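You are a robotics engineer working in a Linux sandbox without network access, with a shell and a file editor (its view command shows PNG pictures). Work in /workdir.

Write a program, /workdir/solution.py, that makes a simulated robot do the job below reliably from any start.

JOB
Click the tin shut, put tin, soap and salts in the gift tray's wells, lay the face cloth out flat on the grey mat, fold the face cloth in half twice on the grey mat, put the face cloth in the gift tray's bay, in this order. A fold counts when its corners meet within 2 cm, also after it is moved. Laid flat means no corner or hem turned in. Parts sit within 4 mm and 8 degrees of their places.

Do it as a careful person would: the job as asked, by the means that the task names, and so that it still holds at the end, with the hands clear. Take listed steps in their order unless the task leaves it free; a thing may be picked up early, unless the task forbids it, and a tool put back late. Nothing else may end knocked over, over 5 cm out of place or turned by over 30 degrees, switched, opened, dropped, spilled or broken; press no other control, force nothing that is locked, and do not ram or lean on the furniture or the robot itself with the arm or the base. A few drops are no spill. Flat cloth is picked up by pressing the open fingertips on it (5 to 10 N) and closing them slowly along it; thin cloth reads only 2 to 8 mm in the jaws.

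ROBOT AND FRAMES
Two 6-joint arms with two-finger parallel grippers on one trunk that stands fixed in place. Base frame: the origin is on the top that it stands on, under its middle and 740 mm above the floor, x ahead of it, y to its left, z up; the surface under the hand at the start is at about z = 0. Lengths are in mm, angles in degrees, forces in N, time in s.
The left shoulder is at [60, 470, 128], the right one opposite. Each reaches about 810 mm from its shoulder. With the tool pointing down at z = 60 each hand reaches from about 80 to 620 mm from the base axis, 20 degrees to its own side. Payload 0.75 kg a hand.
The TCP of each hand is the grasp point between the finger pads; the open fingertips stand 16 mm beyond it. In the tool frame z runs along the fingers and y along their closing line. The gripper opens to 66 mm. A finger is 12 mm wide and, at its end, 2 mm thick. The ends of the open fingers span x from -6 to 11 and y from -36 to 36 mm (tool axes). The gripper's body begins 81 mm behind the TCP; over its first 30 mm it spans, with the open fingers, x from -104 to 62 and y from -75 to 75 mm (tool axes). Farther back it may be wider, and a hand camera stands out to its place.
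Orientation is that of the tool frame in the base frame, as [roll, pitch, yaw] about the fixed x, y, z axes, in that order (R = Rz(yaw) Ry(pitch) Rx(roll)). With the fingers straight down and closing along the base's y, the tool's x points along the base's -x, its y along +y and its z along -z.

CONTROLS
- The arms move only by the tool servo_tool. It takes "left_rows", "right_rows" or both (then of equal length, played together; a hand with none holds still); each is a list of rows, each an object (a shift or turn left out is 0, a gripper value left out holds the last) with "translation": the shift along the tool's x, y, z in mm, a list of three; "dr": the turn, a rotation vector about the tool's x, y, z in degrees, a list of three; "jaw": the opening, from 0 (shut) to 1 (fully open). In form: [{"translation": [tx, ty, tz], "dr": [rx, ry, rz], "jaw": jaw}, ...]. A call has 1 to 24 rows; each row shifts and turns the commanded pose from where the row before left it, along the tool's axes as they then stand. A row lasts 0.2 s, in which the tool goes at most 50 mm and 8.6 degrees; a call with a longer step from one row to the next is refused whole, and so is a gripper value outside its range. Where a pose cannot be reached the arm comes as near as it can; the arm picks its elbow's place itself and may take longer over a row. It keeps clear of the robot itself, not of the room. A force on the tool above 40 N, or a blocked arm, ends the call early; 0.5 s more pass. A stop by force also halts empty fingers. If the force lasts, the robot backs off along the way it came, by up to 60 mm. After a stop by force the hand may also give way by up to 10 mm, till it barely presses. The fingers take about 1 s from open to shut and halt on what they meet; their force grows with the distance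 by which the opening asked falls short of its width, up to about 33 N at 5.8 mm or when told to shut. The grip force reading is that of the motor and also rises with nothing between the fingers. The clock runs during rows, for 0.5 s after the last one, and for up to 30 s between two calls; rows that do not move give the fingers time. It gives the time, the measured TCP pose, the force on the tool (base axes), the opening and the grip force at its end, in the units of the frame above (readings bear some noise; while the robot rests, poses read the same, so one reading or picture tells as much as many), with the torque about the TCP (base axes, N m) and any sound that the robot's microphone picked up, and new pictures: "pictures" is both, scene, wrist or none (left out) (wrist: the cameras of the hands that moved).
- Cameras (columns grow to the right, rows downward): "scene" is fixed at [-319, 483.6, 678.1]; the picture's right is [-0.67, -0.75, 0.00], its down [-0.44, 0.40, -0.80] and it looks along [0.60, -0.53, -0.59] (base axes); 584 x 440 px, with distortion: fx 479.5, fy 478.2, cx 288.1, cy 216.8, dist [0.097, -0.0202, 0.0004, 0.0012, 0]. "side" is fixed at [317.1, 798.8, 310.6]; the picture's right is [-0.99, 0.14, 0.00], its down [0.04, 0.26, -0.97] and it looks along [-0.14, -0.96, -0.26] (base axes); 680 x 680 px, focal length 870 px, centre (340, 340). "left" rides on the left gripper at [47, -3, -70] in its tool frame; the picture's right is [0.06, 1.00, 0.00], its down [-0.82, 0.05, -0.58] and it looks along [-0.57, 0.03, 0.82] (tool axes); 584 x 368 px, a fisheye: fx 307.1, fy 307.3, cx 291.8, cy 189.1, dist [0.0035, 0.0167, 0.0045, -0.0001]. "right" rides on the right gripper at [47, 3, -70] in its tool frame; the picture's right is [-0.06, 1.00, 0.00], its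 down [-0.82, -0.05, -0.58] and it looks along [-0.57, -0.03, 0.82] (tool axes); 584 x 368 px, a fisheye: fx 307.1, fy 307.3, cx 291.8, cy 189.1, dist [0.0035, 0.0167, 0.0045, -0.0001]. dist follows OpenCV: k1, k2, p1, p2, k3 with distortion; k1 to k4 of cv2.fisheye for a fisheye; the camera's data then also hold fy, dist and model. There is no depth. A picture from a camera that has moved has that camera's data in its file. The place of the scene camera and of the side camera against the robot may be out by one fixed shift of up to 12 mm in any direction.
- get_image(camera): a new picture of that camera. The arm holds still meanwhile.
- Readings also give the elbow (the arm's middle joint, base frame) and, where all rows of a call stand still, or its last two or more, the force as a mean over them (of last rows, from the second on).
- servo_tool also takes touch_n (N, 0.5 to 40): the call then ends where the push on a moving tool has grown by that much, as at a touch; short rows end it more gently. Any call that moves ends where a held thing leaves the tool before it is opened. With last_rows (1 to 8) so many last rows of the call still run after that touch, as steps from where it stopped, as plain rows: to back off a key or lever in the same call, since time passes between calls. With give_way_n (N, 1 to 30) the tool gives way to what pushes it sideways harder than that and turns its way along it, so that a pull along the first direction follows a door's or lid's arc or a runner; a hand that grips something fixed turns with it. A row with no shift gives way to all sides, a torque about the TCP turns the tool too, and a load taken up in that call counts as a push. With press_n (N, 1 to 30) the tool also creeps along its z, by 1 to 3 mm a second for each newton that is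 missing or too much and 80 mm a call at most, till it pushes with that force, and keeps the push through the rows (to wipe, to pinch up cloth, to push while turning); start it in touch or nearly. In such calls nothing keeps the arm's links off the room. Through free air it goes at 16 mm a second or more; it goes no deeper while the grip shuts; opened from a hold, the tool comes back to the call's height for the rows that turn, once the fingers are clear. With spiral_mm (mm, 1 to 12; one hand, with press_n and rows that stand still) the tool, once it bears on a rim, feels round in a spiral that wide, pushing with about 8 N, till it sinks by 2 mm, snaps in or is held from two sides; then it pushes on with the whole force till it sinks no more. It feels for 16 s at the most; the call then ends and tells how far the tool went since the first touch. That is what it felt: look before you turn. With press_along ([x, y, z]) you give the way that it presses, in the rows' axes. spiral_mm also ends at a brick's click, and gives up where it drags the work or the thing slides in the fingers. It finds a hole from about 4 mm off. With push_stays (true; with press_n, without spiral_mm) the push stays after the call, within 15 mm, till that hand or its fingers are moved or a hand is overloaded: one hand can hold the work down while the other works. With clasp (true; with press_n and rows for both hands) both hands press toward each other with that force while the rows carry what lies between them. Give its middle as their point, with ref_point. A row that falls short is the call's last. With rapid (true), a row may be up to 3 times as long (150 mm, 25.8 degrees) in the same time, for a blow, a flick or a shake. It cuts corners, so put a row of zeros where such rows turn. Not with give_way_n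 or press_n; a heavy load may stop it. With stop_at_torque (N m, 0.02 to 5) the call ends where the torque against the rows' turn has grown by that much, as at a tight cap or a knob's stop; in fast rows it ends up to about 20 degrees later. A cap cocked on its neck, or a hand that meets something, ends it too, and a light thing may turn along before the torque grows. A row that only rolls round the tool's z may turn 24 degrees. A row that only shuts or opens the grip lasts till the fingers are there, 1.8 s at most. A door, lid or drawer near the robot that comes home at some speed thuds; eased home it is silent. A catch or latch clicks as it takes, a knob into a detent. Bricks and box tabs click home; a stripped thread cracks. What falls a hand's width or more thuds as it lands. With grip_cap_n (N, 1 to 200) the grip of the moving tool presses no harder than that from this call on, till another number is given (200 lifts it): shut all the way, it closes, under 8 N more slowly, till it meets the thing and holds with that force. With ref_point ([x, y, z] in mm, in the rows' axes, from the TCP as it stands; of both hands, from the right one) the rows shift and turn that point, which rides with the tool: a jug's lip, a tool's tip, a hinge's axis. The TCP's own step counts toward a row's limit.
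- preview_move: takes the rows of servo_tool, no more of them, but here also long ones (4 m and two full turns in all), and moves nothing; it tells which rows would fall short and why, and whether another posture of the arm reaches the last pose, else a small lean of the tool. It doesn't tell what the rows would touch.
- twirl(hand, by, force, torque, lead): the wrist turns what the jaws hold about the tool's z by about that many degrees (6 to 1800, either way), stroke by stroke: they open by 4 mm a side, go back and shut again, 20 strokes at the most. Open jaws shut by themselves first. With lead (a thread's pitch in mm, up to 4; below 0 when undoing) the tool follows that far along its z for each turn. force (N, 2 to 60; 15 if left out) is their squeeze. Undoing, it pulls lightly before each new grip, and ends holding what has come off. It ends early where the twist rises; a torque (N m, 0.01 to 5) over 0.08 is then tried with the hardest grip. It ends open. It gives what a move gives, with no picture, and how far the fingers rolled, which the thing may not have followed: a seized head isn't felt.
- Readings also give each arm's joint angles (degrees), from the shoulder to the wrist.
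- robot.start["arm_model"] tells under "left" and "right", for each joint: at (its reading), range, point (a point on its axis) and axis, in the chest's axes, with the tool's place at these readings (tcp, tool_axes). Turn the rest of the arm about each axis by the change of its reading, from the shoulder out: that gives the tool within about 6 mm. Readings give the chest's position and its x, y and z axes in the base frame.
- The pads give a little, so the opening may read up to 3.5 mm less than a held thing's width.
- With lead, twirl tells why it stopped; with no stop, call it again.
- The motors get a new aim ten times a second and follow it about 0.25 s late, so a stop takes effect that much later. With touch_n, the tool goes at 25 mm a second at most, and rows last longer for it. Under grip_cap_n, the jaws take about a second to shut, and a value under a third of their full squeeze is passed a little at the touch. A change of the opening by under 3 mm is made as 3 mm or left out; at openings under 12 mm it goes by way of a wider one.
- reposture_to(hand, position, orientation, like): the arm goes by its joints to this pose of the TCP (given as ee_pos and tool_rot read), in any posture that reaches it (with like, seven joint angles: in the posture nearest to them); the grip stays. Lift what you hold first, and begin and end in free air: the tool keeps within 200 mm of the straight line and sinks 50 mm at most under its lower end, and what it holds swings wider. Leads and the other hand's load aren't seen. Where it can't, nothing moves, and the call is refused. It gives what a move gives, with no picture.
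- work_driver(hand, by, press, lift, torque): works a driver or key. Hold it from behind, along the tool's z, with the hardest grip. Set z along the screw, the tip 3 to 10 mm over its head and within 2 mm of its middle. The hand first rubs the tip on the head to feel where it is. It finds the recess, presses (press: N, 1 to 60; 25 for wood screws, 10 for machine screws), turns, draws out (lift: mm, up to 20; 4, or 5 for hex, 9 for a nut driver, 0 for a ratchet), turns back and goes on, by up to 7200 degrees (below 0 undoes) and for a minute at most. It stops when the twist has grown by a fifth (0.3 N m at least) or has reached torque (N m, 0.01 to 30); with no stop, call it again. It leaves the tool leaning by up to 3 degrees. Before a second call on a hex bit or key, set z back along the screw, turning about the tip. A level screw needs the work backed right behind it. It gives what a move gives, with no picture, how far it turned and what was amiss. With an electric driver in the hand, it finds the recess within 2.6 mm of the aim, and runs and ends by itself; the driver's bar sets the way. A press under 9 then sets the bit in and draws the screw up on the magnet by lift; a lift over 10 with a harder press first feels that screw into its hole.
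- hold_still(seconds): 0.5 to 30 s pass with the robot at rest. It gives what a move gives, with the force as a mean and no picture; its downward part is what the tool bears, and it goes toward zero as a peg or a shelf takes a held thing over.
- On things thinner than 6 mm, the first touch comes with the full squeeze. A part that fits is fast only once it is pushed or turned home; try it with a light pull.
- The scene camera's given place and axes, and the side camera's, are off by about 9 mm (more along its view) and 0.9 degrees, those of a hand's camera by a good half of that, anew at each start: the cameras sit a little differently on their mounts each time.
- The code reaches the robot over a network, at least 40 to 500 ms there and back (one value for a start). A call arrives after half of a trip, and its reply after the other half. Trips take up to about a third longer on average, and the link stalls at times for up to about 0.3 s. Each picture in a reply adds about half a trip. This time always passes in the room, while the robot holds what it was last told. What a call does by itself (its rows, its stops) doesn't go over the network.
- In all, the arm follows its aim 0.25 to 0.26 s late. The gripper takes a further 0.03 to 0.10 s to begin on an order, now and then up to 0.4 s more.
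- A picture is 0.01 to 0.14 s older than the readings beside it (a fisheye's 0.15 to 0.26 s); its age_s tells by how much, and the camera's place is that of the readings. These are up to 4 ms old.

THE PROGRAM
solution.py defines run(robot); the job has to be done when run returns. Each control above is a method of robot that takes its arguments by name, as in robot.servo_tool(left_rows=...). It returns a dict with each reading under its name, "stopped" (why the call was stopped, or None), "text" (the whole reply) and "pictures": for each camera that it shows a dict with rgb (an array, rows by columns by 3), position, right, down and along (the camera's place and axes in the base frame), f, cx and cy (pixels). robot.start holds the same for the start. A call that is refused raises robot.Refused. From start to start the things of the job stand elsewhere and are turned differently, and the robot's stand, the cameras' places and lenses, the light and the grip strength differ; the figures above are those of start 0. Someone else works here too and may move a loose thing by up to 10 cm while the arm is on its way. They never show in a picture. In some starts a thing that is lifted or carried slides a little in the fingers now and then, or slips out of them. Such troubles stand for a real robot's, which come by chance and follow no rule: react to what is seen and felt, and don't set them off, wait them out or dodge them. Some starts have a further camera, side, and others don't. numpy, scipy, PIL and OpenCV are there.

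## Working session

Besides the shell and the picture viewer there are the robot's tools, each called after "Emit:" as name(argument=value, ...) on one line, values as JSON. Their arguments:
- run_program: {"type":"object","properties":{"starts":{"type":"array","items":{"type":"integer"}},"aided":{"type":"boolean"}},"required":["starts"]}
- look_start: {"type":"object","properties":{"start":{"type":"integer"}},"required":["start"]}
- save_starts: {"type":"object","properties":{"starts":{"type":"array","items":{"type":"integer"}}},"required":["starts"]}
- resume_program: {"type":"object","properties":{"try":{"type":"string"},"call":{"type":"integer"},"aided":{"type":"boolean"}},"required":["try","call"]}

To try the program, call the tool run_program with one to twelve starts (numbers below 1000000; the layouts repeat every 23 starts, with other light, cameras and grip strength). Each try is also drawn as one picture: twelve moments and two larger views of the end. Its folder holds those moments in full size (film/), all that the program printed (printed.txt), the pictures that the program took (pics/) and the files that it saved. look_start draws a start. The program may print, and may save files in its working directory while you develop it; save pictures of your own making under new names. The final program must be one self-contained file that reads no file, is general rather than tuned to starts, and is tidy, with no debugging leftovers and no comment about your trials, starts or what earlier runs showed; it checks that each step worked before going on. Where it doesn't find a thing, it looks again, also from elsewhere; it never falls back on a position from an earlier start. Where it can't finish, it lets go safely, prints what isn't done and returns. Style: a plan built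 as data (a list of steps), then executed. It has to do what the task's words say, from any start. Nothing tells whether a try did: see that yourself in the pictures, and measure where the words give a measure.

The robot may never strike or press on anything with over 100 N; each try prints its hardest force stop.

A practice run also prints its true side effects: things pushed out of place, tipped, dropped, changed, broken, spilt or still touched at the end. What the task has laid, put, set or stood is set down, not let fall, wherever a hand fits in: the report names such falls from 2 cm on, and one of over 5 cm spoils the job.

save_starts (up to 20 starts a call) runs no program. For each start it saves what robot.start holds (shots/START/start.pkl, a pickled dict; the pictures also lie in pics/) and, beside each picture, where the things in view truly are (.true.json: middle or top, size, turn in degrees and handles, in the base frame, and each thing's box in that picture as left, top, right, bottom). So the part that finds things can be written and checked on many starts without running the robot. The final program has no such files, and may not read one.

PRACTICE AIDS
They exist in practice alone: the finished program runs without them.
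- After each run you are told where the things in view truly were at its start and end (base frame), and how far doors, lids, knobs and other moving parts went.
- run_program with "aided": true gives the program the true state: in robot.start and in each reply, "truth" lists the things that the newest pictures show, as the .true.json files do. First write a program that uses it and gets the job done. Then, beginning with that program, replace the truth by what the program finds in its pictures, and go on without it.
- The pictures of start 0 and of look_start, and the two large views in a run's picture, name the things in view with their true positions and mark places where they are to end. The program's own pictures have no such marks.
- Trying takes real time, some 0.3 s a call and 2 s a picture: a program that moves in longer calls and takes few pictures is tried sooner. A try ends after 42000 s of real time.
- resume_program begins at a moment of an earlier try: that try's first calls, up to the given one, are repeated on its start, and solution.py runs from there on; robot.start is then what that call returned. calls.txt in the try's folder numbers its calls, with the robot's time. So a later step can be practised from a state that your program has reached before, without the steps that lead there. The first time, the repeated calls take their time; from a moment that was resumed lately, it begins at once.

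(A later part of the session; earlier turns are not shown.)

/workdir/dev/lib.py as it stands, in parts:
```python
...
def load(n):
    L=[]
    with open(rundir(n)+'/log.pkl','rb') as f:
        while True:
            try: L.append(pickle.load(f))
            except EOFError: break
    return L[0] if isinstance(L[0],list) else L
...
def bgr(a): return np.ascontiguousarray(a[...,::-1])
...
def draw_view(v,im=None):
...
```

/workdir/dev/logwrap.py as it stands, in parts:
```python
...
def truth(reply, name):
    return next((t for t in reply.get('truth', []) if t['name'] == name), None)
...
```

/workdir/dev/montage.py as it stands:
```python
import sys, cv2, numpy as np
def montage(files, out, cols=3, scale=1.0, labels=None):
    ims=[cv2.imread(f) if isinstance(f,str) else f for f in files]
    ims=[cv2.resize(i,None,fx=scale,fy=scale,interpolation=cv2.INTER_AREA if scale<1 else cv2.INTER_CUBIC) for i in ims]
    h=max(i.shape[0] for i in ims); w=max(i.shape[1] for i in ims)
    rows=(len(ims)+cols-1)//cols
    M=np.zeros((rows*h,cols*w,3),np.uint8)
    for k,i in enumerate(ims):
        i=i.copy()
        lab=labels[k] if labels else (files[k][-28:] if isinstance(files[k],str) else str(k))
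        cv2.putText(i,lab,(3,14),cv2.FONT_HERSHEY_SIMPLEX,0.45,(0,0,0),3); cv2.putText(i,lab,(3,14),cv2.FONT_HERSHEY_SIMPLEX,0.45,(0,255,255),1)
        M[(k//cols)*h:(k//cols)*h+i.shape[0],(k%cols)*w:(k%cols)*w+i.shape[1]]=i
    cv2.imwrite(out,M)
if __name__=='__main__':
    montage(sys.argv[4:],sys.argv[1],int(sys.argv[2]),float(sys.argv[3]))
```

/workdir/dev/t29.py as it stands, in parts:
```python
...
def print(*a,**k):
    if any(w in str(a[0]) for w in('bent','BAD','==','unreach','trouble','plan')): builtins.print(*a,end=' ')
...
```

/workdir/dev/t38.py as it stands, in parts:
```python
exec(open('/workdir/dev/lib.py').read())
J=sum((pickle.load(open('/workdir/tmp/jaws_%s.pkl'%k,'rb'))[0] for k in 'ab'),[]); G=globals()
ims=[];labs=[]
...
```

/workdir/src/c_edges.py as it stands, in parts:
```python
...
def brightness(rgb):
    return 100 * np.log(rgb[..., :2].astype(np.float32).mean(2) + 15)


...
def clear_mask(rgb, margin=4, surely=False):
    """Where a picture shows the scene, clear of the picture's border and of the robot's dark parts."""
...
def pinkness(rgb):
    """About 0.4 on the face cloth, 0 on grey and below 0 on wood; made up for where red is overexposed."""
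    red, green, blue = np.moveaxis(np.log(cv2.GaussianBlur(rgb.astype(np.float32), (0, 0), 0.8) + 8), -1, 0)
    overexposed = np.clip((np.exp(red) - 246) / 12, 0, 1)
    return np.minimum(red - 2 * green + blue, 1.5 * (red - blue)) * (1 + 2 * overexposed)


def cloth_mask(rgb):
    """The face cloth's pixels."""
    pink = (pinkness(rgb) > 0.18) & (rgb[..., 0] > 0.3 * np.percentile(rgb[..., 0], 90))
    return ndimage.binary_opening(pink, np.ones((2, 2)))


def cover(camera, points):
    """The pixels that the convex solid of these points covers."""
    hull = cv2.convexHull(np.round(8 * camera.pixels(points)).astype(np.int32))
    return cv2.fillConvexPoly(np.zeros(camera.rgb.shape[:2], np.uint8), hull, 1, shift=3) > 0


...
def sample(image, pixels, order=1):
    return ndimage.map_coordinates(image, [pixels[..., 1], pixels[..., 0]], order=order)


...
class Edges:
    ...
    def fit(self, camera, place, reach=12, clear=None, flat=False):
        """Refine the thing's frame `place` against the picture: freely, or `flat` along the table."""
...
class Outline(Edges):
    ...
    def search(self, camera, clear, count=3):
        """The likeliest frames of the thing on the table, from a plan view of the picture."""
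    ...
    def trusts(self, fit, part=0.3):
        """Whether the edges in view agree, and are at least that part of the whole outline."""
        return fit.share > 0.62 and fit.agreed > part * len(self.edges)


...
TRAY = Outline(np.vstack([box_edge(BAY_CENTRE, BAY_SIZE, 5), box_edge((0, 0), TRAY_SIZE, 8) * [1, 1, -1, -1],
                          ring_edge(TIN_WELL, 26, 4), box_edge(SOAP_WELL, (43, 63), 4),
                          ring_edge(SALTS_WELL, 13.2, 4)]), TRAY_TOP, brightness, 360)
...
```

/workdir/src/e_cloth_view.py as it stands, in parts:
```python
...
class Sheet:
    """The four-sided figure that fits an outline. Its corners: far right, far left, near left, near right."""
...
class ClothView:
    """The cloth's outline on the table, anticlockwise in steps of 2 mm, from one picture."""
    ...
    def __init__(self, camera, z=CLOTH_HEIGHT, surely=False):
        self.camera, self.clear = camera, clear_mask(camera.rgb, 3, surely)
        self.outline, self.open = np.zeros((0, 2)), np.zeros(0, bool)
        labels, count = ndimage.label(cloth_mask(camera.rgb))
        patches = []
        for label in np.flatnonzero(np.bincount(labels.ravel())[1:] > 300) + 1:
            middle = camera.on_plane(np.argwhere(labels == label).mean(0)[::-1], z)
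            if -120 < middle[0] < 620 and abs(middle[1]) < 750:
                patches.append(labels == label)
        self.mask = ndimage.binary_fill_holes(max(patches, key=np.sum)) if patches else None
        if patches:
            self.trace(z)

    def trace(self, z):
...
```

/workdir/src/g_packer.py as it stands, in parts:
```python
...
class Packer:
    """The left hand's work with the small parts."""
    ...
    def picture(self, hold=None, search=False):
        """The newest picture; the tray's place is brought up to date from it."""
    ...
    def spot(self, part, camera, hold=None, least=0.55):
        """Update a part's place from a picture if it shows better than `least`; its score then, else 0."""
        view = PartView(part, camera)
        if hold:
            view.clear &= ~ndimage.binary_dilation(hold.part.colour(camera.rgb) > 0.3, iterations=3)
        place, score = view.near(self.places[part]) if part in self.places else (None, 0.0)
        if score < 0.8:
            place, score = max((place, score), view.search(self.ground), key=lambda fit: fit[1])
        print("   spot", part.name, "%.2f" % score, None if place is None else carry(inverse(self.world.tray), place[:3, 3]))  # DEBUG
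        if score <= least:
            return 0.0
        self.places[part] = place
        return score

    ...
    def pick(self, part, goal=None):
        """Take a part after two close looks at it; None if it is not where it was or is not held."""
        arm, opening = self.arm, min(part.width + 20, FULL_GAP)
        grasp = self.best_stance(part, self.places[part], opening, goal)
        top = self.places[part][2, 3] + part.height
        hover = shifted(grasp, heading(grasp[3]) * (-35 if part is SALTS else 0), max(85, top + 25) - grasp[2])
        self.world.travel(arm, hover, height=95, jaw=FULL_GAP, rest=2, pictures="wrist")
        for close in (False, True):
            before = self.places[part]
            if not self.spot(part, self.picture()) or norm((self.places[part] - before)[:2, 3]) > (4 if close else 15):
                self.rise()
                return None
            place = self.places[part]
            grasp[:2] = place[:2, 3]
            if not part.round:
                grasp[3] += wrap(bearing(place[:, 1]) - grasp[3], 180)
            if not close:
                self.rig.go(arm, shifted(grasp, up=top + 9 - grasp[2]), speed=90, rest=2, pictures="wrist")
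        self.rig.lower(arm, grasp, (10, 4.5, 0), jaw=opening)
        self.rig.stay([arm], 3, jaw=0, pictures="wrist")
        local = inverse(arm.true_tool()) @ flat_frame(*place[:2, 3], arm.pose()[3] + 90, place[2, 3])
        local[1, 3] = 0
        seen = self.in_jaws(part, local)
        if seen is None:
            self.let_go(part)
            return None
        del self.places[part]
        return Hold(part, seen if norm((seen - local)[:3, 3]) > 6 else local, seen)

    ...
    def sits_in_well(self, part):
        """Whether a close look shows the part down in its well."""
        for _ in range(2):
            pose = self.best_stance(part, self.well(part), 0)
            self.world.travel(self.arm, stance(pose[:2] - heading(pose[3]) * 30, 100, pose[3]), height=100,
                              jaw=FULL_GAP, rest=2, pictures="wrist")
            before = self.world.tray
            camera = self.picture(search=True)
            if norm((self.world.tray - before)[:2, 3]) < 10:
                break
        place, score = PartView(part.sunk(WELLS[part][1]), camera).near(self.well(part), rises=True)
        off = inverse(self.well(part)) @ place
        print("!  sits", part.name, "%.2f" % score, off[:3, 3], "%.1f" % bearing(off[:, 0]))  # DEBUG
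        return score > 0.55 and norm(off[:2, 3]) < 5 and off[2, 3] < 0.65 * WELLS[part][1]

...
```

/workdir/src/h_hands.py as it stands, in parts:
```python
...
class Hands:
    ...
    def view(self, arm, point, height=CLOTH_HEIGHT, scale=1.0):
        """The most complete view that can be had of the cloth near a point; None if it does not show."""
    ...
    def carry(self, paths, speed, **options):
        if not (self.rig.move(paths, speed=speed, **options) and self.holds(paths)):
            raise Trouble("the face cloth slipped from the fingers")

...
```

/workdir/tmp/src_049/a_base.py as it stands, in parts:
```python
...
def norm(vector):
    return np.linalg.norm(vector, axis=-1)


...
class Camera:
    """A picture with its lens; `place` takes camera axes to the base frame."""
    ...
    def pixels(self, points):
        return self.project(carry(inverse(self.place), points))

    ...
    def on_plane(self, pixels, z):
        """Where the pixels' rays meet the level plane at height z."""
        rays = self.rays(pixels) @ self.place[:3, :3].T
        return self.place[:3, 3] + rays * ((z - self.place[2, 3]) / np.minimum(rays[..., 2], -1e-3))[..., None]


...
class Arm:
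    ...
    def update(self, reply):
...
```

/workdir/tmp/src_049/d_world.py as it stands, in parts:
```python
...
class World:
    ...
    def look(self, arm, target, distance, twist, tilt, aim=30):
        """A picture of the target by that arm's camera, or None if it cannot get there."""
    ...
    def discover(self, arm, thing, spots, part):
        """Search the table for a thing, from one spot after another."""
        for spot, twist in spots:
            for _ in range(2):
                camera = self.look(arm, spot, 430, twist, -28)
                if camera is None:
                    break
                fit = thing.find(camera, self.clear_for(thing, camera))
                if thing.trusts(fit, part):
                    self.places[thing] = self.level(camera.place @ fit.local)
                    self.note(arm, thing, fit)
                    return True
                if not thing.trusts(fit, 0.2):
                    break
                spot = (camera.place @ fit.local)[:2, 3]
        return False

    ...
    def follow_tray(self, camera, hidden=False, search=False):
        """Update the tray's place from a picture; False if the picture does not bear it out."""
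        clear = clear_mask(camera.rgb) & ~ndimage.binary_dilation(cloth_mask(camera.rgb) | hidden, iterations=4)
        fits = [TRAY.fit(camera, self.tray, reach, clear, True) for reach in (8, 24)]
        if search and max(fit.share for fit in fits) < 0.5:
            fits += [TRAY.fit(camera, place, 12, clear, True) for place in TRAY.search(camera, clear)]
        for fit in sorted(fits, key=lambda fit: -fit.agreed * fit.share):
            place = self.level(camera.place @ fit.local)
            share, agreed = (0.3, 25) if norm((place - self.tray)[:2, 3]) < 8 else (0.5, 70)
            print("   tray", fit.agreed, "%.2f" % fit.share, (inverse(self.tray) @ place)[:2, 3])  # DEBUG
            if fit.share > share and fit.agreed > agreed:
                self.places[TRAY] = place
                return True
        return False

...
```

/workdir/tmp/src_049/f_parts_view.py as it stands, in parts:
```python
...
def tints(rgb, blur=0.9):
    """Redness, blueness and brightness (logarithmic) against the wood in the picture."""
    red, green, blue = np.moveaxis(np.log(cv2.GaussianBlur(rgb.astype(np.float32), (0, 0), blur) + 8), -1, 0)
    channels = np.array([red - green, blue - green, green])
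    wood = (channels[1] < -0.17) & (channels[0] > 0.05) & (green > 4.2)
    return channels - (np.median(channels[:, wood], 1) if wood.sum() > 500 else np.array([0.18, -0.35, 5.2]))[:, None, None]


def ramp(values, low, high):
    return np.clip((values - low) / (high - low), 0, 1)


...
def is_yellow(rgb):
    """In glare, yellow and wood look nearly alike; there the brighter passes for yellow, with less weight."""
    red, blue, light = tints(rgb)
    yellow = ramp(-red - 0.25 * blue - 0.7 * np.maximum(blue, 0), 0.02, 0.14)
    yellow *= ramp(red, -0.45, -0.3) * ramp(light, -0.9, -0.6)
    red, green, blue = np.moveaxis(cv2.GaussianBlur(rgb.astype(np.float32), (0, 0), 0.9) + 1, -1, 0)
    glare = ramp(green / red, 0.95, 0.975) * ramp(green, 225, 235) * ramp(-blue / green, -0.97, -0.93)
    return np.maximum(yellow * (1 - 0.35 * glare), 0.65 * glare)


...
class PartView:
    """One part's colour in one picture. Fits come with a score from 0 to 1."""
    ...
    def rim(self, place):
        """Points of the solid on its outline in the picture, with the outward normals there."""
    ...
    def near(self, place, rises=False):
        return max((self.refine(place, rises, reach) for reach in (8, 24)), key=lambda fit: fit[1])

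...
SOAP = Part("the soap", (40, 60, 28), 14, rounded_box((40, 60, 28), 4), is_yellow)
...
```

```bash
cd /workdir && cat > dev/t44.py <<'E'
exec(open('/workdir/dev/lib.py').read())
D=[pickle.load(open('/workdir/tmp/fit_%s.pkl'%k,'rb')) for k in 'ab']; S=D[0][0]+D[1][0]; T=D[0][1]+D[1][1]
def cam(d):
    c=Camera.__new__(Camera); vars(c).update(d); c.rgb=cv2.imdecode(c.rgb,1); return c
def b3(rgb): return 100*np.log(rgb.astype(np.float32)+15).mean(2)
def b4(rgb):
    f=np.log(rgb.astype(np.float32)+15); return 100*(f@np.array([.2,.3,.5],np.float32))
if __name__=='__main__' and sys.argv[1:]==['tray']:
    R={}
    for t in T:
        c=cam(t['cam']); hid=False if t['hidden'] is None else np.unpackbits(t['hidden']).reshape(c.rgb.shape[:2])>0
        clear=clear_mask(c.rgb)&~ndimage.binary_dilation(cloth_mask(c.rgb)|hid,iterations=4); row=[]
        for sig in (brightness,b3,b4):
            TRAY.signal=sig; f=TRAY.fit(c,t['prior'],8,clear,True); row+=[f.agreed,f.share,norm((c.place@f.local-t['after'])[:2,3])]
        R.setdefault(t['run'],[]).append(row)
        if min(row[0::3])<30 or min(row[1::3])<.4: print(t['run'],t['i'],np.array(row))
    for k,v in R.items(): print(k,len(v),np.mean(v,0))
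E
python3 dev/t44.py tray
```

```text
050_start88 69 [34.    0.26  0.34 36.    0.27  0.35 35.    0.27  0.35]
050_start88 96 [44.    0.32  0.   45.    0.33  0.03 45.    0.33  0.04]
050_start88 101 [33.    0.27  0.39 32.    0.26  0.39 31.    0.25  0.38]
050_start75 25 [54.    0.4   0.   54.    0.4   0.03 53.    0.39  0.04]
050_start79 81 [19.    0.53  1.   19.    0.54  0.53 19.    0.53  1.01]
050_start79 94 [30.    0.73  0.   29.    0.71  0.01 28.    0.68  0.02]
050_start80 59 [61.    0.4   0.   61.    0.4   0.02 60.    0.39  0.03]
050_start82 73 [34.    0.41  0.   33.    0.4   0.04 34.    0.41  0.03]
050_start87 67 [54.    0.39  0.   55.    0.4   0.02 55.    0.4   0.03]
050_start88 31 [128.19   0.63   0.02 133.13   0.65   0.06 135.     0.66   0.08]
050_start69 25 [118.     0.77   0.   117.2    0.77   0.01 116.48   0.76   0.02]
050_start72 16 [116.5    0.77   0.   115.5    0.77   0.01 115.12   0.76   0.02]
050_start75 16 [97.    0.64  0.   97.25  0.64  0.03 96.62  0.63  0.03]
050_start77 16 [123.25   0.74   0.   123.38   0.74   0.02 123.31   0.74   0.04]
050_start79 21 [124.05   0.81   0.05 123.67   0.81   0.04 123.67   0.81   0.07]
050_start80 17 [125.88   0.7    0.   126.     0.7    0.01 125.47   0.7    0.02]
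050_start82 16 [111.81   0.71   0.   112.     0.71   0.03 111.56   0.71   0.03]
050_start83 20 [125.95   0.82   0.   126.4    0.82   0.02 126.35   0.82   0.02]
050_start85 16 [114.62   0.69   0.   113.75   0.68   0.02 113.62   0.68   0.05]
050_start87 17 [99.76  0.72  0.   99.41  0.72  0.02 99.06  0.71  0.03]
```

```bash
cd /workdir && cat > dev/t45.py <<'E'
exec(open('/workdir/dev/t44.py').read())
def y2(rgb):
    red, blue, light = tints(rgb)
    yellow = ramp(-red - 0.25 * blue - 0.7 * np.maximum(blue, 0), 0.02, 0.14)
    yellow *= ramp(red, -0.45, -0.3) * ramp(light, -0.9, -0.6)
    red, green, blue = np.moveaxis(cv2.GaussianBlur(rgb.astype(np.float32), (0, 0), 0.9) + 1, -1, 0)
    glare = ramp(green / red, 0.95, 0.975) * ramp(green, 225, 235)
    # patches of glare, parted by edges in blue; smooth-bordered ones are wood
    return np.maximum(yellow * (1 - 0.35 * glare), 0.65 * glare)
def edge_share(v,place):
    c=v.camera; pts,n=v.rim(place); px=c.pixels(carry(place,pts)); clear=sample(v.clear.astype(np.uint8),px,0)>0
    sig=cv2.GaussianBlur(100*np.log(c.rgb.astype(np.float32)+15),(0,0),.8); st=np.arange(-3,3.1,1.)
    line=px[:,None]+st[None,:,None]*n[:,None]
    val=np.stack([sample(sig[...,k],line) for k in range(3)],-1)
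    return (np.abs(np.diff(val,axis=1)).max((1,2))[clear]>2.0).mean() if clear.sum()>20 else 0
for s in S:
    c=cam(s['cam']); P=Packer.__new__(Packer); P.world=type('W',(),dict(tray=s['tray'])); t=s['truth']; row=''
    tp=np.array(t['middle'][:2]) if t else np.zeros(2); bad=False
    for col in (is_yellow,y2):
        SOAP.colour=col; v=PartView(SOAP,c)
        for f in ([v.near(s['prior'])] if s['prior'] is not None else [])+[v.search(P.ground)]:
            row+=' | '+('none' if f[0] is None else '%.2f e%.2f d%3.0f'%(f[1],edge_share(v,f[0]),norm(f[0][:2,3]-tp))); bad|=f[1]<.85
    if bad: print(s['run'][-2:],s['i'],'z%.0f'%s['z'],row)
E
python3 dev/t45.py
```

```text
Traceback (most recent call last):
  File "/workdir/dev/t45.py", line 18, in <module>
    tp=np.array(t['middle'][:2]) if t else np.zeros(2); bad=False
                ~^^^^^^^^^^
KeyError: 'middle'
```

```bash
cd /workdir && python3 -c "
import pickle;print(pickle.load(open('tmp/fit_a.pkl','rb'))[0][0]['truth'])"; sed -i "s/t\['middle'\]/t['centre']/" dev/t45.py; python3 dev/t45.py
```

```text
{'name': 'soap bar', 'centre': [197.0, 306.0, 20.0], 'size': [40.0, 60.0, 28.0], 'yaw': 103.0, 'tilt': 0, 'foot_top_z': [6.0, 34.0]}
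88 19 z164  | 0.60 e0.58 d164 | 0.60 e0.58 d164
88 20 z162  | 0.15 e0.80 d166 | 0.55 e0.76 d173 | 0.15 e0.80 d166 | 0.55 e0.76 d173
88 22 z233  | 0.08 e0.56 d164 | 0.70 e1.00 d  4 | 0.08 e0.56 d164 | 0.83 e1.00 d  4
88 24 z235  | 0.17 e1.00 d  5 | 0.36 e0.90 d194 | 0.75 e1.00 d  5 | 0.45 e0.86 d137
88 25 z310  | -0.06 e1.00 d  0 | 0.33 e0.60 d279 | 0.57 e1.00 d  0 | 0.56 e0.87 d148
88 76 z80  | 0.49 e0.90 d  2 | 0.27 e0.16 d289 | 0.68 e0.90 d  2 | 0.27 e0.16 d289
88 78 z162  | 0.81 e1.00 d  3 | 0.80 e0.80 d 10 | 0.81 e1.00 d  3 | 0.80 e0.80 d 10
88 79 z88  | 0.34 e0.93 d  2 | 0.58 e0.65 d306 | 0.62 e0.93 d  2 | 0.58 e0.65 d306
88 81 z164  | 0.53 e0.90 d311 | 0.43 e0.30 d183 | 0.53 e0.90 d311 | 0.46 e0.81 d154
88 82 z163  | 0.00 e0.00 d306 | 0.84 e1.00 d  2 | 0.00 e0.00 d306 | 0.84 e1.00 d  2
88 83 z83  | -0.04 e0.92 d  2 | 0.18 e0.31 d219 | 0.49 e0.92 d  2 | 0.18 e0.31 d219
88 85 z165  | 0.80 e1.00 d  3 | 0.78 e0.80 d 11 | 0.80 e1.00 d  3 | 0.78 e0.80 d 11
88 86 z164  | 0.81 e1.00 d  2 | 0.81 e1.00 d  2 | 0.81 e1.00 d  2 | 0.81 e1.00 d  2
88 87 z85  | 0.39 e0.94 d  2 | none | 0.63 e0.94 d  2 | none
88 89 z164  | 0.80 e0.80 d 10 | 0.81 e0.80 d 10 | 0.80 e0.80 d 10 | 0.81 e0.80 d 10
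88 90 z81  | 0.60 e0.99 d  1 | none | 0.74 e0.99 d  1 | none
88 91 z44  | 0.75 e0.97 d  2 | 0.49 e0.49 d205 | 0.75 e0.97 d  2 | 0.49 e0.49 d205
80 17 z157  | 0.83 e1.00 d  4 | 0.83 e1.00 d  4 | 0.83 e1.00 d  4 | 0.83 e1.00 d  4
```

```bash
cd /workdir && cat > dev/t46.py <<'E'
src=open('/workdir/dev/t45.py').read(); exec(src[:src.index('for s in S:')])
S=sum((pickle.load(open('/workdir/tmp/jaws_%s.pkl'%k,'rb'))[1] for k in 'ab'),[])
for s in S:
    c=Camera(s['pic']); c.place=s['place']; P=Packer.__new__(Packer); P.world=type('W',(),dict(tray=s['tray'])); t=truth(s,'soap bar') if s['truth'] else None
    if not t: continue
    row=[]
    for col in (is_yellow,y2):
        SOAP.colour=col; f=PartView(SOAP,c).search(P.ground); row+=[f[1],999 if f[0] is None else norm(f[0][:2,3]-t['centre'][:2])]
    if min(row[0::2])<.85 or max(row[1::2])>8: print(s['run'],s['i'],np.array(row))
print(len(S))
E
python3 dev/t46.py
```

```text
042_start46 119 [0.84 4.45 0.84 4.45]
042_start49 16 [ 0.97 10.92  0.97 10.92]
042_start49 60 [0.82 9.53 0.82 9.53]
042_start49 77 [ 0.89 10.2   0.89 10.2 ]
042_start49 108 [ 0.96 11.37  0.96 11.37]
042_start59 16 [0.93 9.43 0.93 9.43]
042_start59 79 [ 0.8  12.24  0.8  12.24]
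035_start23 19 [0.82 3.96 0.82 3.96]
035_start23 39 [0.77 4.06 0.77 4.06]
035_start26 16 [ 0.97 10.99  0.97 10.99]
035_start28 24 [0.8  1.67 0.8  1.67]
035_start28 72 [0.85 1.52 0.85 1.52]
035_start28 88 [ 0.65 14.51  0.65 14.51]
035_start28 89 [  0.26 205.55   0.26 205.55]
035_start34 19 [ 0.65 19.35  0.65 19.35]
035_start34 57 [ 0.56 12.79  0.56 12.79]
035_start35 16 [0.81 6.04 0.81 6.04]
035_start36 16 [0.93 9.79 0.93 9.79]
49
```

```bash
cd /workdir && python3 - <<'E'
import re
def sub(f,a,b):
    s=open(f).read(); assert s.count(a)==1,(f,a,s.count(a)); open(f,'w').write(s.replace(a,b))
sub('src/f_parts_view.py',''' * ramp(green, 225, 235) * ramp(-blue / green, -0.97, -0.93)''',''' * ramp(green, 225, 235)''')
sub('src/f_parts_view.py','''    red, green, blue = np.moveaxis(cv2.GaussianBlur(rgb.astype(np.float32), (0, 0), 0.9) + 1, -1, 0)
    glare''','''    red, green, _ = np.moveaxis(cv2.GaussianBlur(rgb.astype(np.float32), (0, 0), 0.9) + 1, -1, 0)
    glare''')
sub('src/g_packer.py','''        if score < 0.8:
            place, score = max((place, score), view.search(self.ground), key=lambda fit: fit[1])
''','''        if score < 0.8:
            elsewhere = view.search(self.ground)
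            place, score = elsewhere if elsewhere[1] > score + 0.12 else (place, score)
''')
sub('src/g_packer.py','''            if not self.spot(part, self.picture()) or norm((self.places[part] - before)[:2, 3]) > (4 if close else 15):
''','''            if (not self.spot(part, self.picture(), least=0.4)
                    or norm((self.places[part] - before)[:2, 3]) > (4 if close else 15)):
''')
sub('src/d_world.py','''            share, agreed = (0.3, 25) if norm((place - self.tray)[:2, 3]) < 8 else (0.5, 70)
''','''            moved = norm((place - self.tray)[:2, 3])
            share, agreed = (0.2, 14) if moved < 2 else (0.3, 25) if moved < 8 else (0.5, 70)
''')
sub('src/d_world.py','''            for _ in range(2):
                camera = self.look(arm, spot, 430, twist, -28)''','''            for enough in (part, 0.7 * part):
                camera = self.look(arm, spot, 430, twist, -28)''')
sub('src/d_world.py','if thing.trusts(fit, part):','if thing.trusts(fit, enough):')
E
cat dev/t30.py; grep -n -B6 'sheet 0.93' runs/050_start72/trace.txt | cut -c1-150
```

```text
exec(open('/workdir/dev/lib.py').read())
# wrist pictures (apex, down) of fold 1
ims=[];labs=[]
for rs in sys.argv[1].split(','):
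    run,s=rs.split(':'); d='/workdir/runs/%03d_start%s'%(int(run),s); L=load(d); n=0; marks=[]
    for l in open(d+'/trace.txt'):
        if l.startswith('#'): n=int(l.split()[0][1:])
        if l.startswith('!'): marks.append((l[1:].split()[0],n))
    for cam in sys.argv[3].split(','):
      for tag in sys.argv[2].split(','):
        name,_,k=tag.partition(':'); n=[n for t,n in marks if t==name][int(k or 0)]
        i=next(i for i in range(n,-1,-1) if cam in (L[i]['out'].get('pictures') or {})); im=bgr(L[i]['out']['pictures'][cam]['rgb'])
        g=(im/255.)**0.8*255; ims.append(g[20:368,92:492].astype(np.uint8)); labs.append('%s #%d %s %s'%(rs,i,tag,cam[0]))
montage(ims,'/workdir/tmp/m1.png',int(sys.argv[4]),float(sys.argv[5]),labs)
180-#103 t242.4 w860 R [ 231.7 -158.1  414. ] F[-3. -4. -6.] g65.9/0  
181-#104 t247.6 w876 R [ 225.1 -149.8  436.5] F[ -4.  -6. -10.] g65.9/0 ['right'] 
182-#105 t250.1 w883 R [ 225.1 -149.5  436.5] F[-4. -6. -8.] g0.0/25 ['right'] 
183-   view [ 235.3 -167.6] area 0.93 open 1.00
184-#106 get_image side
185-   cloth [[83, -315, 3], [359, -301, 4], [355, -29, 3], [80, -38, 7]] 1.0 7.0
186:!  sheet 0.93 [272. 278. 278. 276.] 54.7 True <1.00 [276 272 275 277]>
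```

```bash
cd /workdir && cat > dev/t47.py <<'E'
exec(open('/workdir/dev/lib.py').read())
L=load('/workdir/runs/050_start72'); a,b=[Camera(L[k]['out']['pictures']['right']) for k in (104,105)]
darker = cv2.GaussianBlur(brightness(a.rgb) - brightness(b.rgb), (0, 0), 1.5) > 30
hidden = ndimage.binary_dilation(ndimage.binary_opening(darker, iterations=2), iterations=4)
ims=[bgr(a.rgb),bgr(b.rgb)]; b.rgb=np.where(hidden[...,None],a.rgb,b.rgb); v=ClothView(b); ims+=[draw_view(v),cv2.cvtColor(np.clip(pinkness(b.rgb)*500,0,255).astype(np.uint8),cv2.COLOR_GRAY2BGR)]
montage(ims,'/workdir/tmp/m1.png',2,1.0)
E
python3 dev/t47.py
```

```text
(no output)
```

View /workdir/tmp/m1.png

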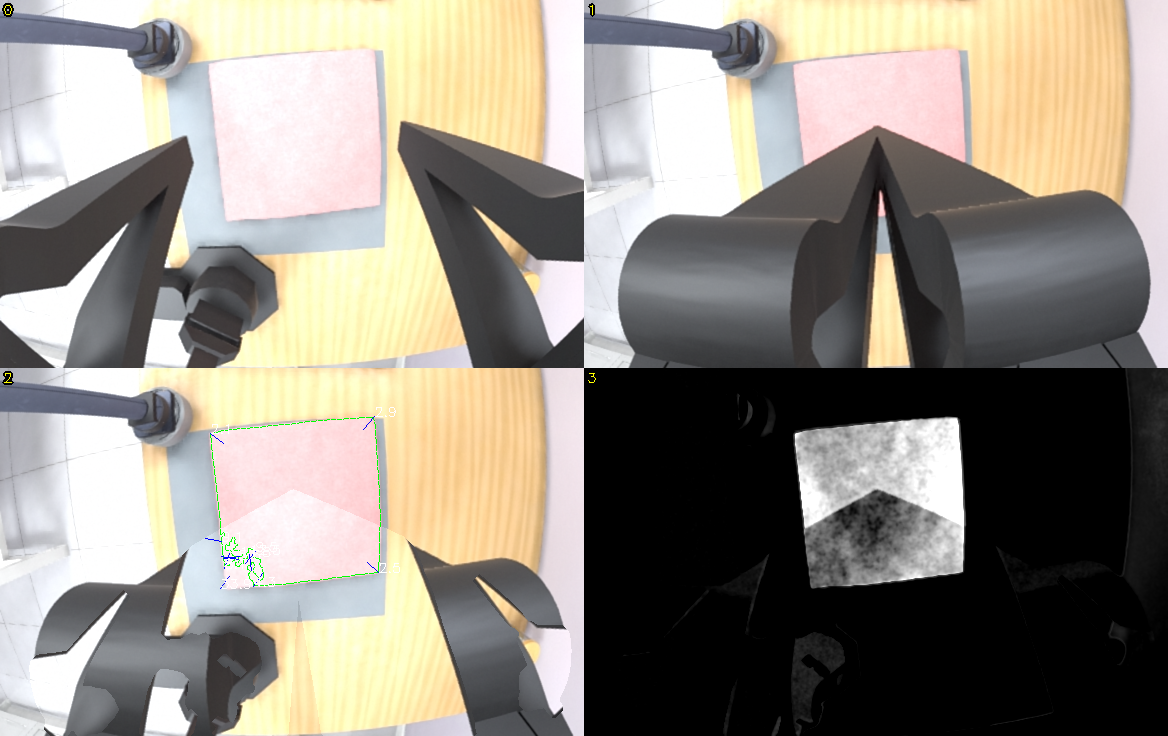

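```bash
cd /workdir && cat > dev/ed.py <<'E'
def sub(f,a,b):
    f='/workdir/src/'+f if '/' not in f else f
    import glob
    f=glob.glob(f+'*')[0]; s=open(f).read(); assert s.count(a)==1,(f,a,s.count(a)); open(f,'w').write(s.replace(a,b))
E
python3 - <<'E'
exec(open('/workdir/dev/ed.py').read())
sub('e_','''        labels, count = ndimage.label(cloth_mask(camera.rgb))
        patches = []
        for label in np.flatnonzero(np.bincount(labels.ravel())[1:] > 300) + 1:
            middle = camera.on_plane(np.argwhere(labels == label).mean(0)[::-1], z)
            if -120 < middle[0] < 620 and abs(middle[1]) < 750:
                patches.append(labels == label)
''','''        pink, glare = cloth_mask(camera.rgb), camera.rgb.min(2) > 232
        labels, _ = ndimage.label(pink | glare)
        patches = []
        for label in np.flatnonzero(np.bincount(labels[pink], minlength=1) > 300):
            pixels = np.argwhere(pink & (labels == label))[:, ::-1]
            middle = camera.on_plane(pixels.mean(0), z)
            if -120 < middle[0] < 620 and abs(middle[1]) < 750:
                patches.append((labels == label) & hull_mask(pixels, pink.shape))
''')
sub('c_','''def cover(camera, points):
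    """The pixels that the convex solid of these points covers."""
    hull = cv2.convexHull(np.round(8 * camera.pixels(points)).astype(np.int32))
    return cv2.fillConvexPoly(np.zeros(camera.rgb.shape[:2], np.uint8), hull, 1, shift=3) > 0
''','''def hull_mask(pixels, shape):
    hull = cv2.convexHull(np.round(8 * pixels).astype(np.int32, order="C"))
    return cv2.fillConvexPoly(np.zeros(shape, np.uint8), hull, 1, shift=3) > 0


def cover(camera, points):
    """The pixels that the convex solid of these points covers."""
    return hull_mask(camera.pixels(points), camera.rgb.shape[:2])
''')
E
cat >> dev/t47.py <<'E'
print(Sheet(v.outline).misfit, v.whole)
E
python3 dev/t47.py; python3 dev/t30.py 50:82,50:83,50:85,50:87,50:80,50:79 wiped right 6 0.6; cp tmp/m1.png tmp/m2.png;  python3 dev/t30.py 50:82,50:83,50:85,50:87,50:80,50:79 stack left 3 1.1
```

```text
3.601955073007992 True
```

View /workdir/tmp/m1.png

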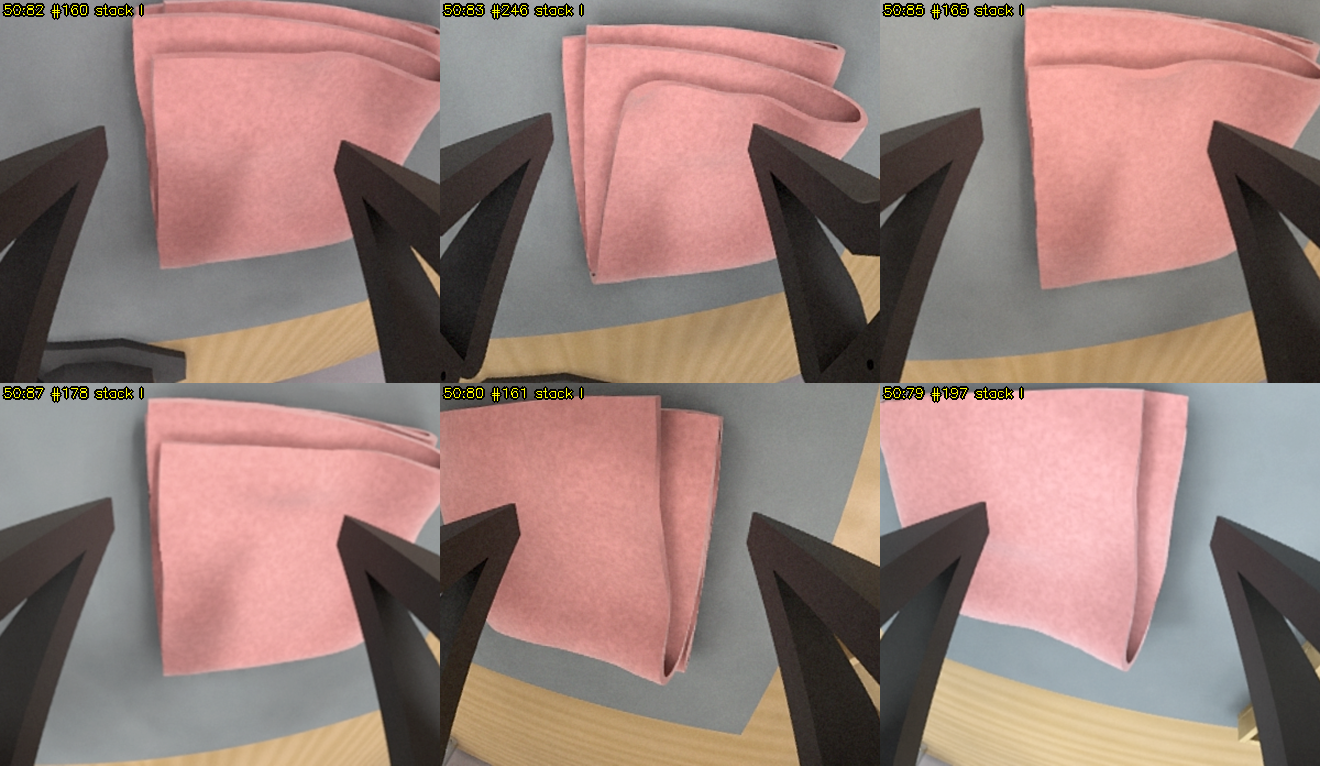

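```bash
cd /workdir && cat > dev/t48.py <<'E'
import sys,re,glob,numpy as np
np.set_printoptions(suppress=True,linewidth=200,precision=1)
def q(l): return np.array([[int(x) for x in m] for m in re.findall(r'(-?\d+),(-?\d+),(-?\d+)',l)[:4]],float)
def four(l):
    m=re.search(r'<4:(\d+) al\[(.*?)\] ac\[(.*?)\] z\[(.*?)\]',l)
    return None if not m else (int(m[1]),np.array([m[k].split() for k in(2,3,4)],float).T)
f=lambda v:' '.join('%3.0f'%x for x in np.ravel(v))
def desc(Q): return '%s |%s |%s'%(f((Q[0]-Q[1])[:2]),f((Q[2]-Q[3])[:2]),f((Q[:2].mean(0)-Q[2:].mean(0))[:2]))
print('start variant         | fold1 R(s,x) L(s,x) | max c0-c1 | c2-c3 | mov-lie  z0 || bay max ...'); R=[]
for run in sys.argv[1:]:
  for d in sorted(glob.glob('/workdir/runs/%03d_*'%int(run)),key=lambda d:int(d.split('start')[1])):
    T=[l[1:].strip() for l in open(d+'/trace.txt') if l.startswith('!')]; g=lambda t:[l for l in T if l.startswith(t)]
    row='%3s %-16s'%(d.split('start')[1],' '.join(g('V')[0].split()[2:]) if g('V') else '')
    D=[l for l in g('done') if not four(l)]
    if D: Q=q(D[-1]); a,b=Q[1]-Q[0],Q[2]-Q[3]; row+='|'+f([a[1],a[0],b[1],b[0]])
    else: row+='|'+' '*15
    for tag in (g('wiped') or g('done'),g('bay')):
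        if tag and four(tag[-1]): m,Q=four(tag[-1]); row+=' ||%3d: %s z%2d'%(m,desc(Q),Q[0,2])
    print(row,*g('trouble'),*g('could'))
E
python3 dev/t48.py 42 50; python3 dev/t39.py 50 69 72 77 79 80 82 83 85 87
```

```text
start variant         | fold1 R(s,x) L(s,x) | max c0-c1 | c2-c3 | mov-lie  z0 || bay max ...
 46 56 22 5         |                trouble the lid could not be found
 47 36 22 2         | 10   9   6  -8 || 57: -16   6 |  7   7 |  8  50 z27
 49 36 22 5         |  6   4   4  -6 || 14: -10   6 |  4   6 | -8   0 z23 || 19: -14   1 | 14  13 | -4   1 z50
 51 36 45 5         |  9  10   4  -9 || 52: -16   2 |  4   5 |  4  48 z25
 52 46 22 5         | 12  15   7 -12 || 21:  -3  17 | 10   7 | -4   9 z25
 53 56 45 2         |  6   4   2 -11 || 13: -13   4 |  4   9 | -2   4 z21
 54 46 45 2         |  7   7   3  -7 || 14: -12   5 |  4   6 | -6  -2 z22
 55 56 22 2         |  8   7   3 -13 || 16: -12   9 |  6  11 | -2   5 z21
 57 36 45 2         |  3   2  -1 -10 || 18: -15  -3 |  0   9 | -6  -5 z21
 58 46 45 5         |  4   2   0  -7 || 19: -12   7 |  1   7 |-12  -1 z22
 59 56 45 5         |  9   9   5 -13 || 22: -13   7 |  7   8 |  1  14 z22
 65 46 22 2         | 10   9   6  -9 || 18: -13  10 |  7   7 | -7   4 z21
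 69 56 b            |  4   3   1 -12 || 17: -14   1 |  2  11 | -4  -7 z19 || 22: -17  -3 |  4   9 | -6  -9 z26
 72 56 b            |  8   6   4  -9 || 13:  -9   3 |  5   8 | -3  -6 z20 || 20: -15  -3 | 19   4 |  3  -8 z32
 74 56 d            |                trouble the grey mat was not found
 75 56 d            |                trouble the face cloth would not lie flat
 77 50 b            |  4   5   1  -7 || 20: -12   3 |  2   6 |-10  -8 z19 || 24: -16  -6 |  0   4 |-10 -12 z34
 79 56 b            | -2   2  -3   2 || 17: -16   0 | -4  -5 |  6 -10 z23 || 26: -25  -4 | -1  -7 |  5 -16 z27
 80 50 b            |  4   1   0 -11 || 28: -21  -6 |  0  10 |-12 -10 z22 || 37: -28 -12 | -2  10 |-16 -12 z28
 82 50 d            |  8   9   3 -11 || 17: -12   7 |  3  10 | -8  -2 z23 || 16:  -6  14 |  3  -4 | -4  -6 z29
 83 56 d            | 11  10   7 -11 || 32: -15  18 |  7  10 |-11  14 z31 || 24: -15  11 | 15   8 | -9   2 z34
 85 50 d            |  4   2   0  -5 || 23: -21   2 |  1   5 |-11  -6 z23 || 18: -15   1 |  8  -1 | -2 -13 z29
 87 50 d            |  7   8   4  -9 || 15: -14   5 |  4   7 | -2  -1 z21 || 18: -13   2 |  6  -8 | -2 -12 z29
 88 50 b            |                trouble the soap did not go into the well
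69 D1 [59. 62.] taut [42. 47.] down [49. 56.] D2 [62. 63.] E [50. 61.]  D2-D1    2 E-D1   -5 | al: depth [21. 17.] flap [37. 51.] E [49. 47.] yaw 3.0
72 D1 [58. 64.] taut [34. 51.] down [46. 63.] D2 [64. 67.] E [56. 64.]  D2-D1    4 E-D1   -1 | al: depth [23. 16.] flap [39. 48.] E [49. 44.] yaw 6.0
77 D1 [49. 54.] taut [26. 37.] down [33. 43.] D2 [58. 61.] E [49. 55.]  D2-D1    8 E-D1    1 | al: depth [17. 13.] flap [37. 49.] E [55. 52.] yaw 7.0
79 D1 [52. 54.] taut [40. 42.] down [42. 51.] D2 [60. 60.] E [53. 48.]  D2-D1    7 E-D1   -3 | al: depth [17. 19.] flap [32. 48.] E [32. 36.] yaw 8.0
80 D1 [52. 53.] taut [37. 43.] down [41. 47.] D2 [61. 55.] E [43. 53.]  D2-D1    5 E-D1   -5 | al: depth [21. 17.] flap [36. 57.] E [58. 58.] yaw 2.0
82 D1 [42. 51.] taut [28. 46.] down [35. 54.] D2 [49. 57.] E [46. 56.]  D2-D1    6 E-D1    4 | al: depth [18. 11.] flap [37. 46.] E [51. 47.] yaw 3.0
83 D1 [43. 54.] taut [21. 47.] down [30. 48.] D2 [34. 54.] E [53. 63.]  D2-D1   -5 E-D1    9 | al: depth [17.  6.] flap [31. 43.] E [50. 43.] yaw 2.0
85 D1 [48. 50.] taut [39. 41.] down [41. 47.] D2 [53. 55.] E [45. 50.]  D2-D1    5 E-D1   -2 | al: depth [22. 18.] flap [30. 50.] E [51. 49.] yaw 2.0
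87 D1 [45. 53.] taut [25. 40.] down [34. 52.] D2 [49. 55.] E [48. 56.]  D2-D1    3 E-D1    3 | al: depth [24. 17.] flap [43. 57.] E [54. 49.] yaw 5.0
```

```bash
cd /workdir && cat dev/t36.py; python3 dev/t36.py 50:82,50:85,50:87,50:83 took:2,hang,laid,bay 4 1.0 2>&1 | tail -3
```

```text
exec(open('/workdir/dev/lib.py').read())
# fixed-camera crops round the cloth at '!' tags: run:start,... tags cols scale [half]
ims=[];labs=[]; half=int(sys.argv[5]) if len(sys.argv)>5 else 110
for rs in sys.argv[1].split(','):
    run,s=rs.split(':'); d='/workdir/runs/%03d_start%s'%(int(run),s); L=load(d); n=0; marks=[]
    for l in open(d+'/trace.txt'):
        if l.startswith('#'): n=int(l.split()[0][1:])
        if l.startswith('!'): marks.append((l[1:].split()[0],n))
    for tag in sys.argv[2].split(','):
        name,_,k=tag.partition(':')
        try: n=[n for t,n in marks if t==name][int(k or 0)]
        except IndexError: ims.append(np.zeros((300,400,3),np.uint8)); labs.append(rs+' -'); continue
        i=next(i for i in range(n,-1,-1) if L[i]['name']=='get_image'); o=L[i]['out']; pic=list(o['pictures'].values())[0]; c=Camera(pic)
        t=truth(o,'face cloth'); p=np.array(t['centre'],float) if t else np.array([200,-100,10.]); x,y=c.pixels(p); r=half*c.focal[0]/norm(p-c.place[:3,3])
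        M=np.array([[200/r,0,200-x*200/r],[0,200/r,150-y*200/r]]); ims.append(cv2.warpAffine(bgr(c.rgb),M,(400,300),flags=cv2.INTER_CUBIC)); labs.append('%s #%d %s'%(rs,i,tag))
montage(ims,'/workdir/tmp/m1.png',int(sys.argv[3]),float(sys.argv[4]),labs)
```

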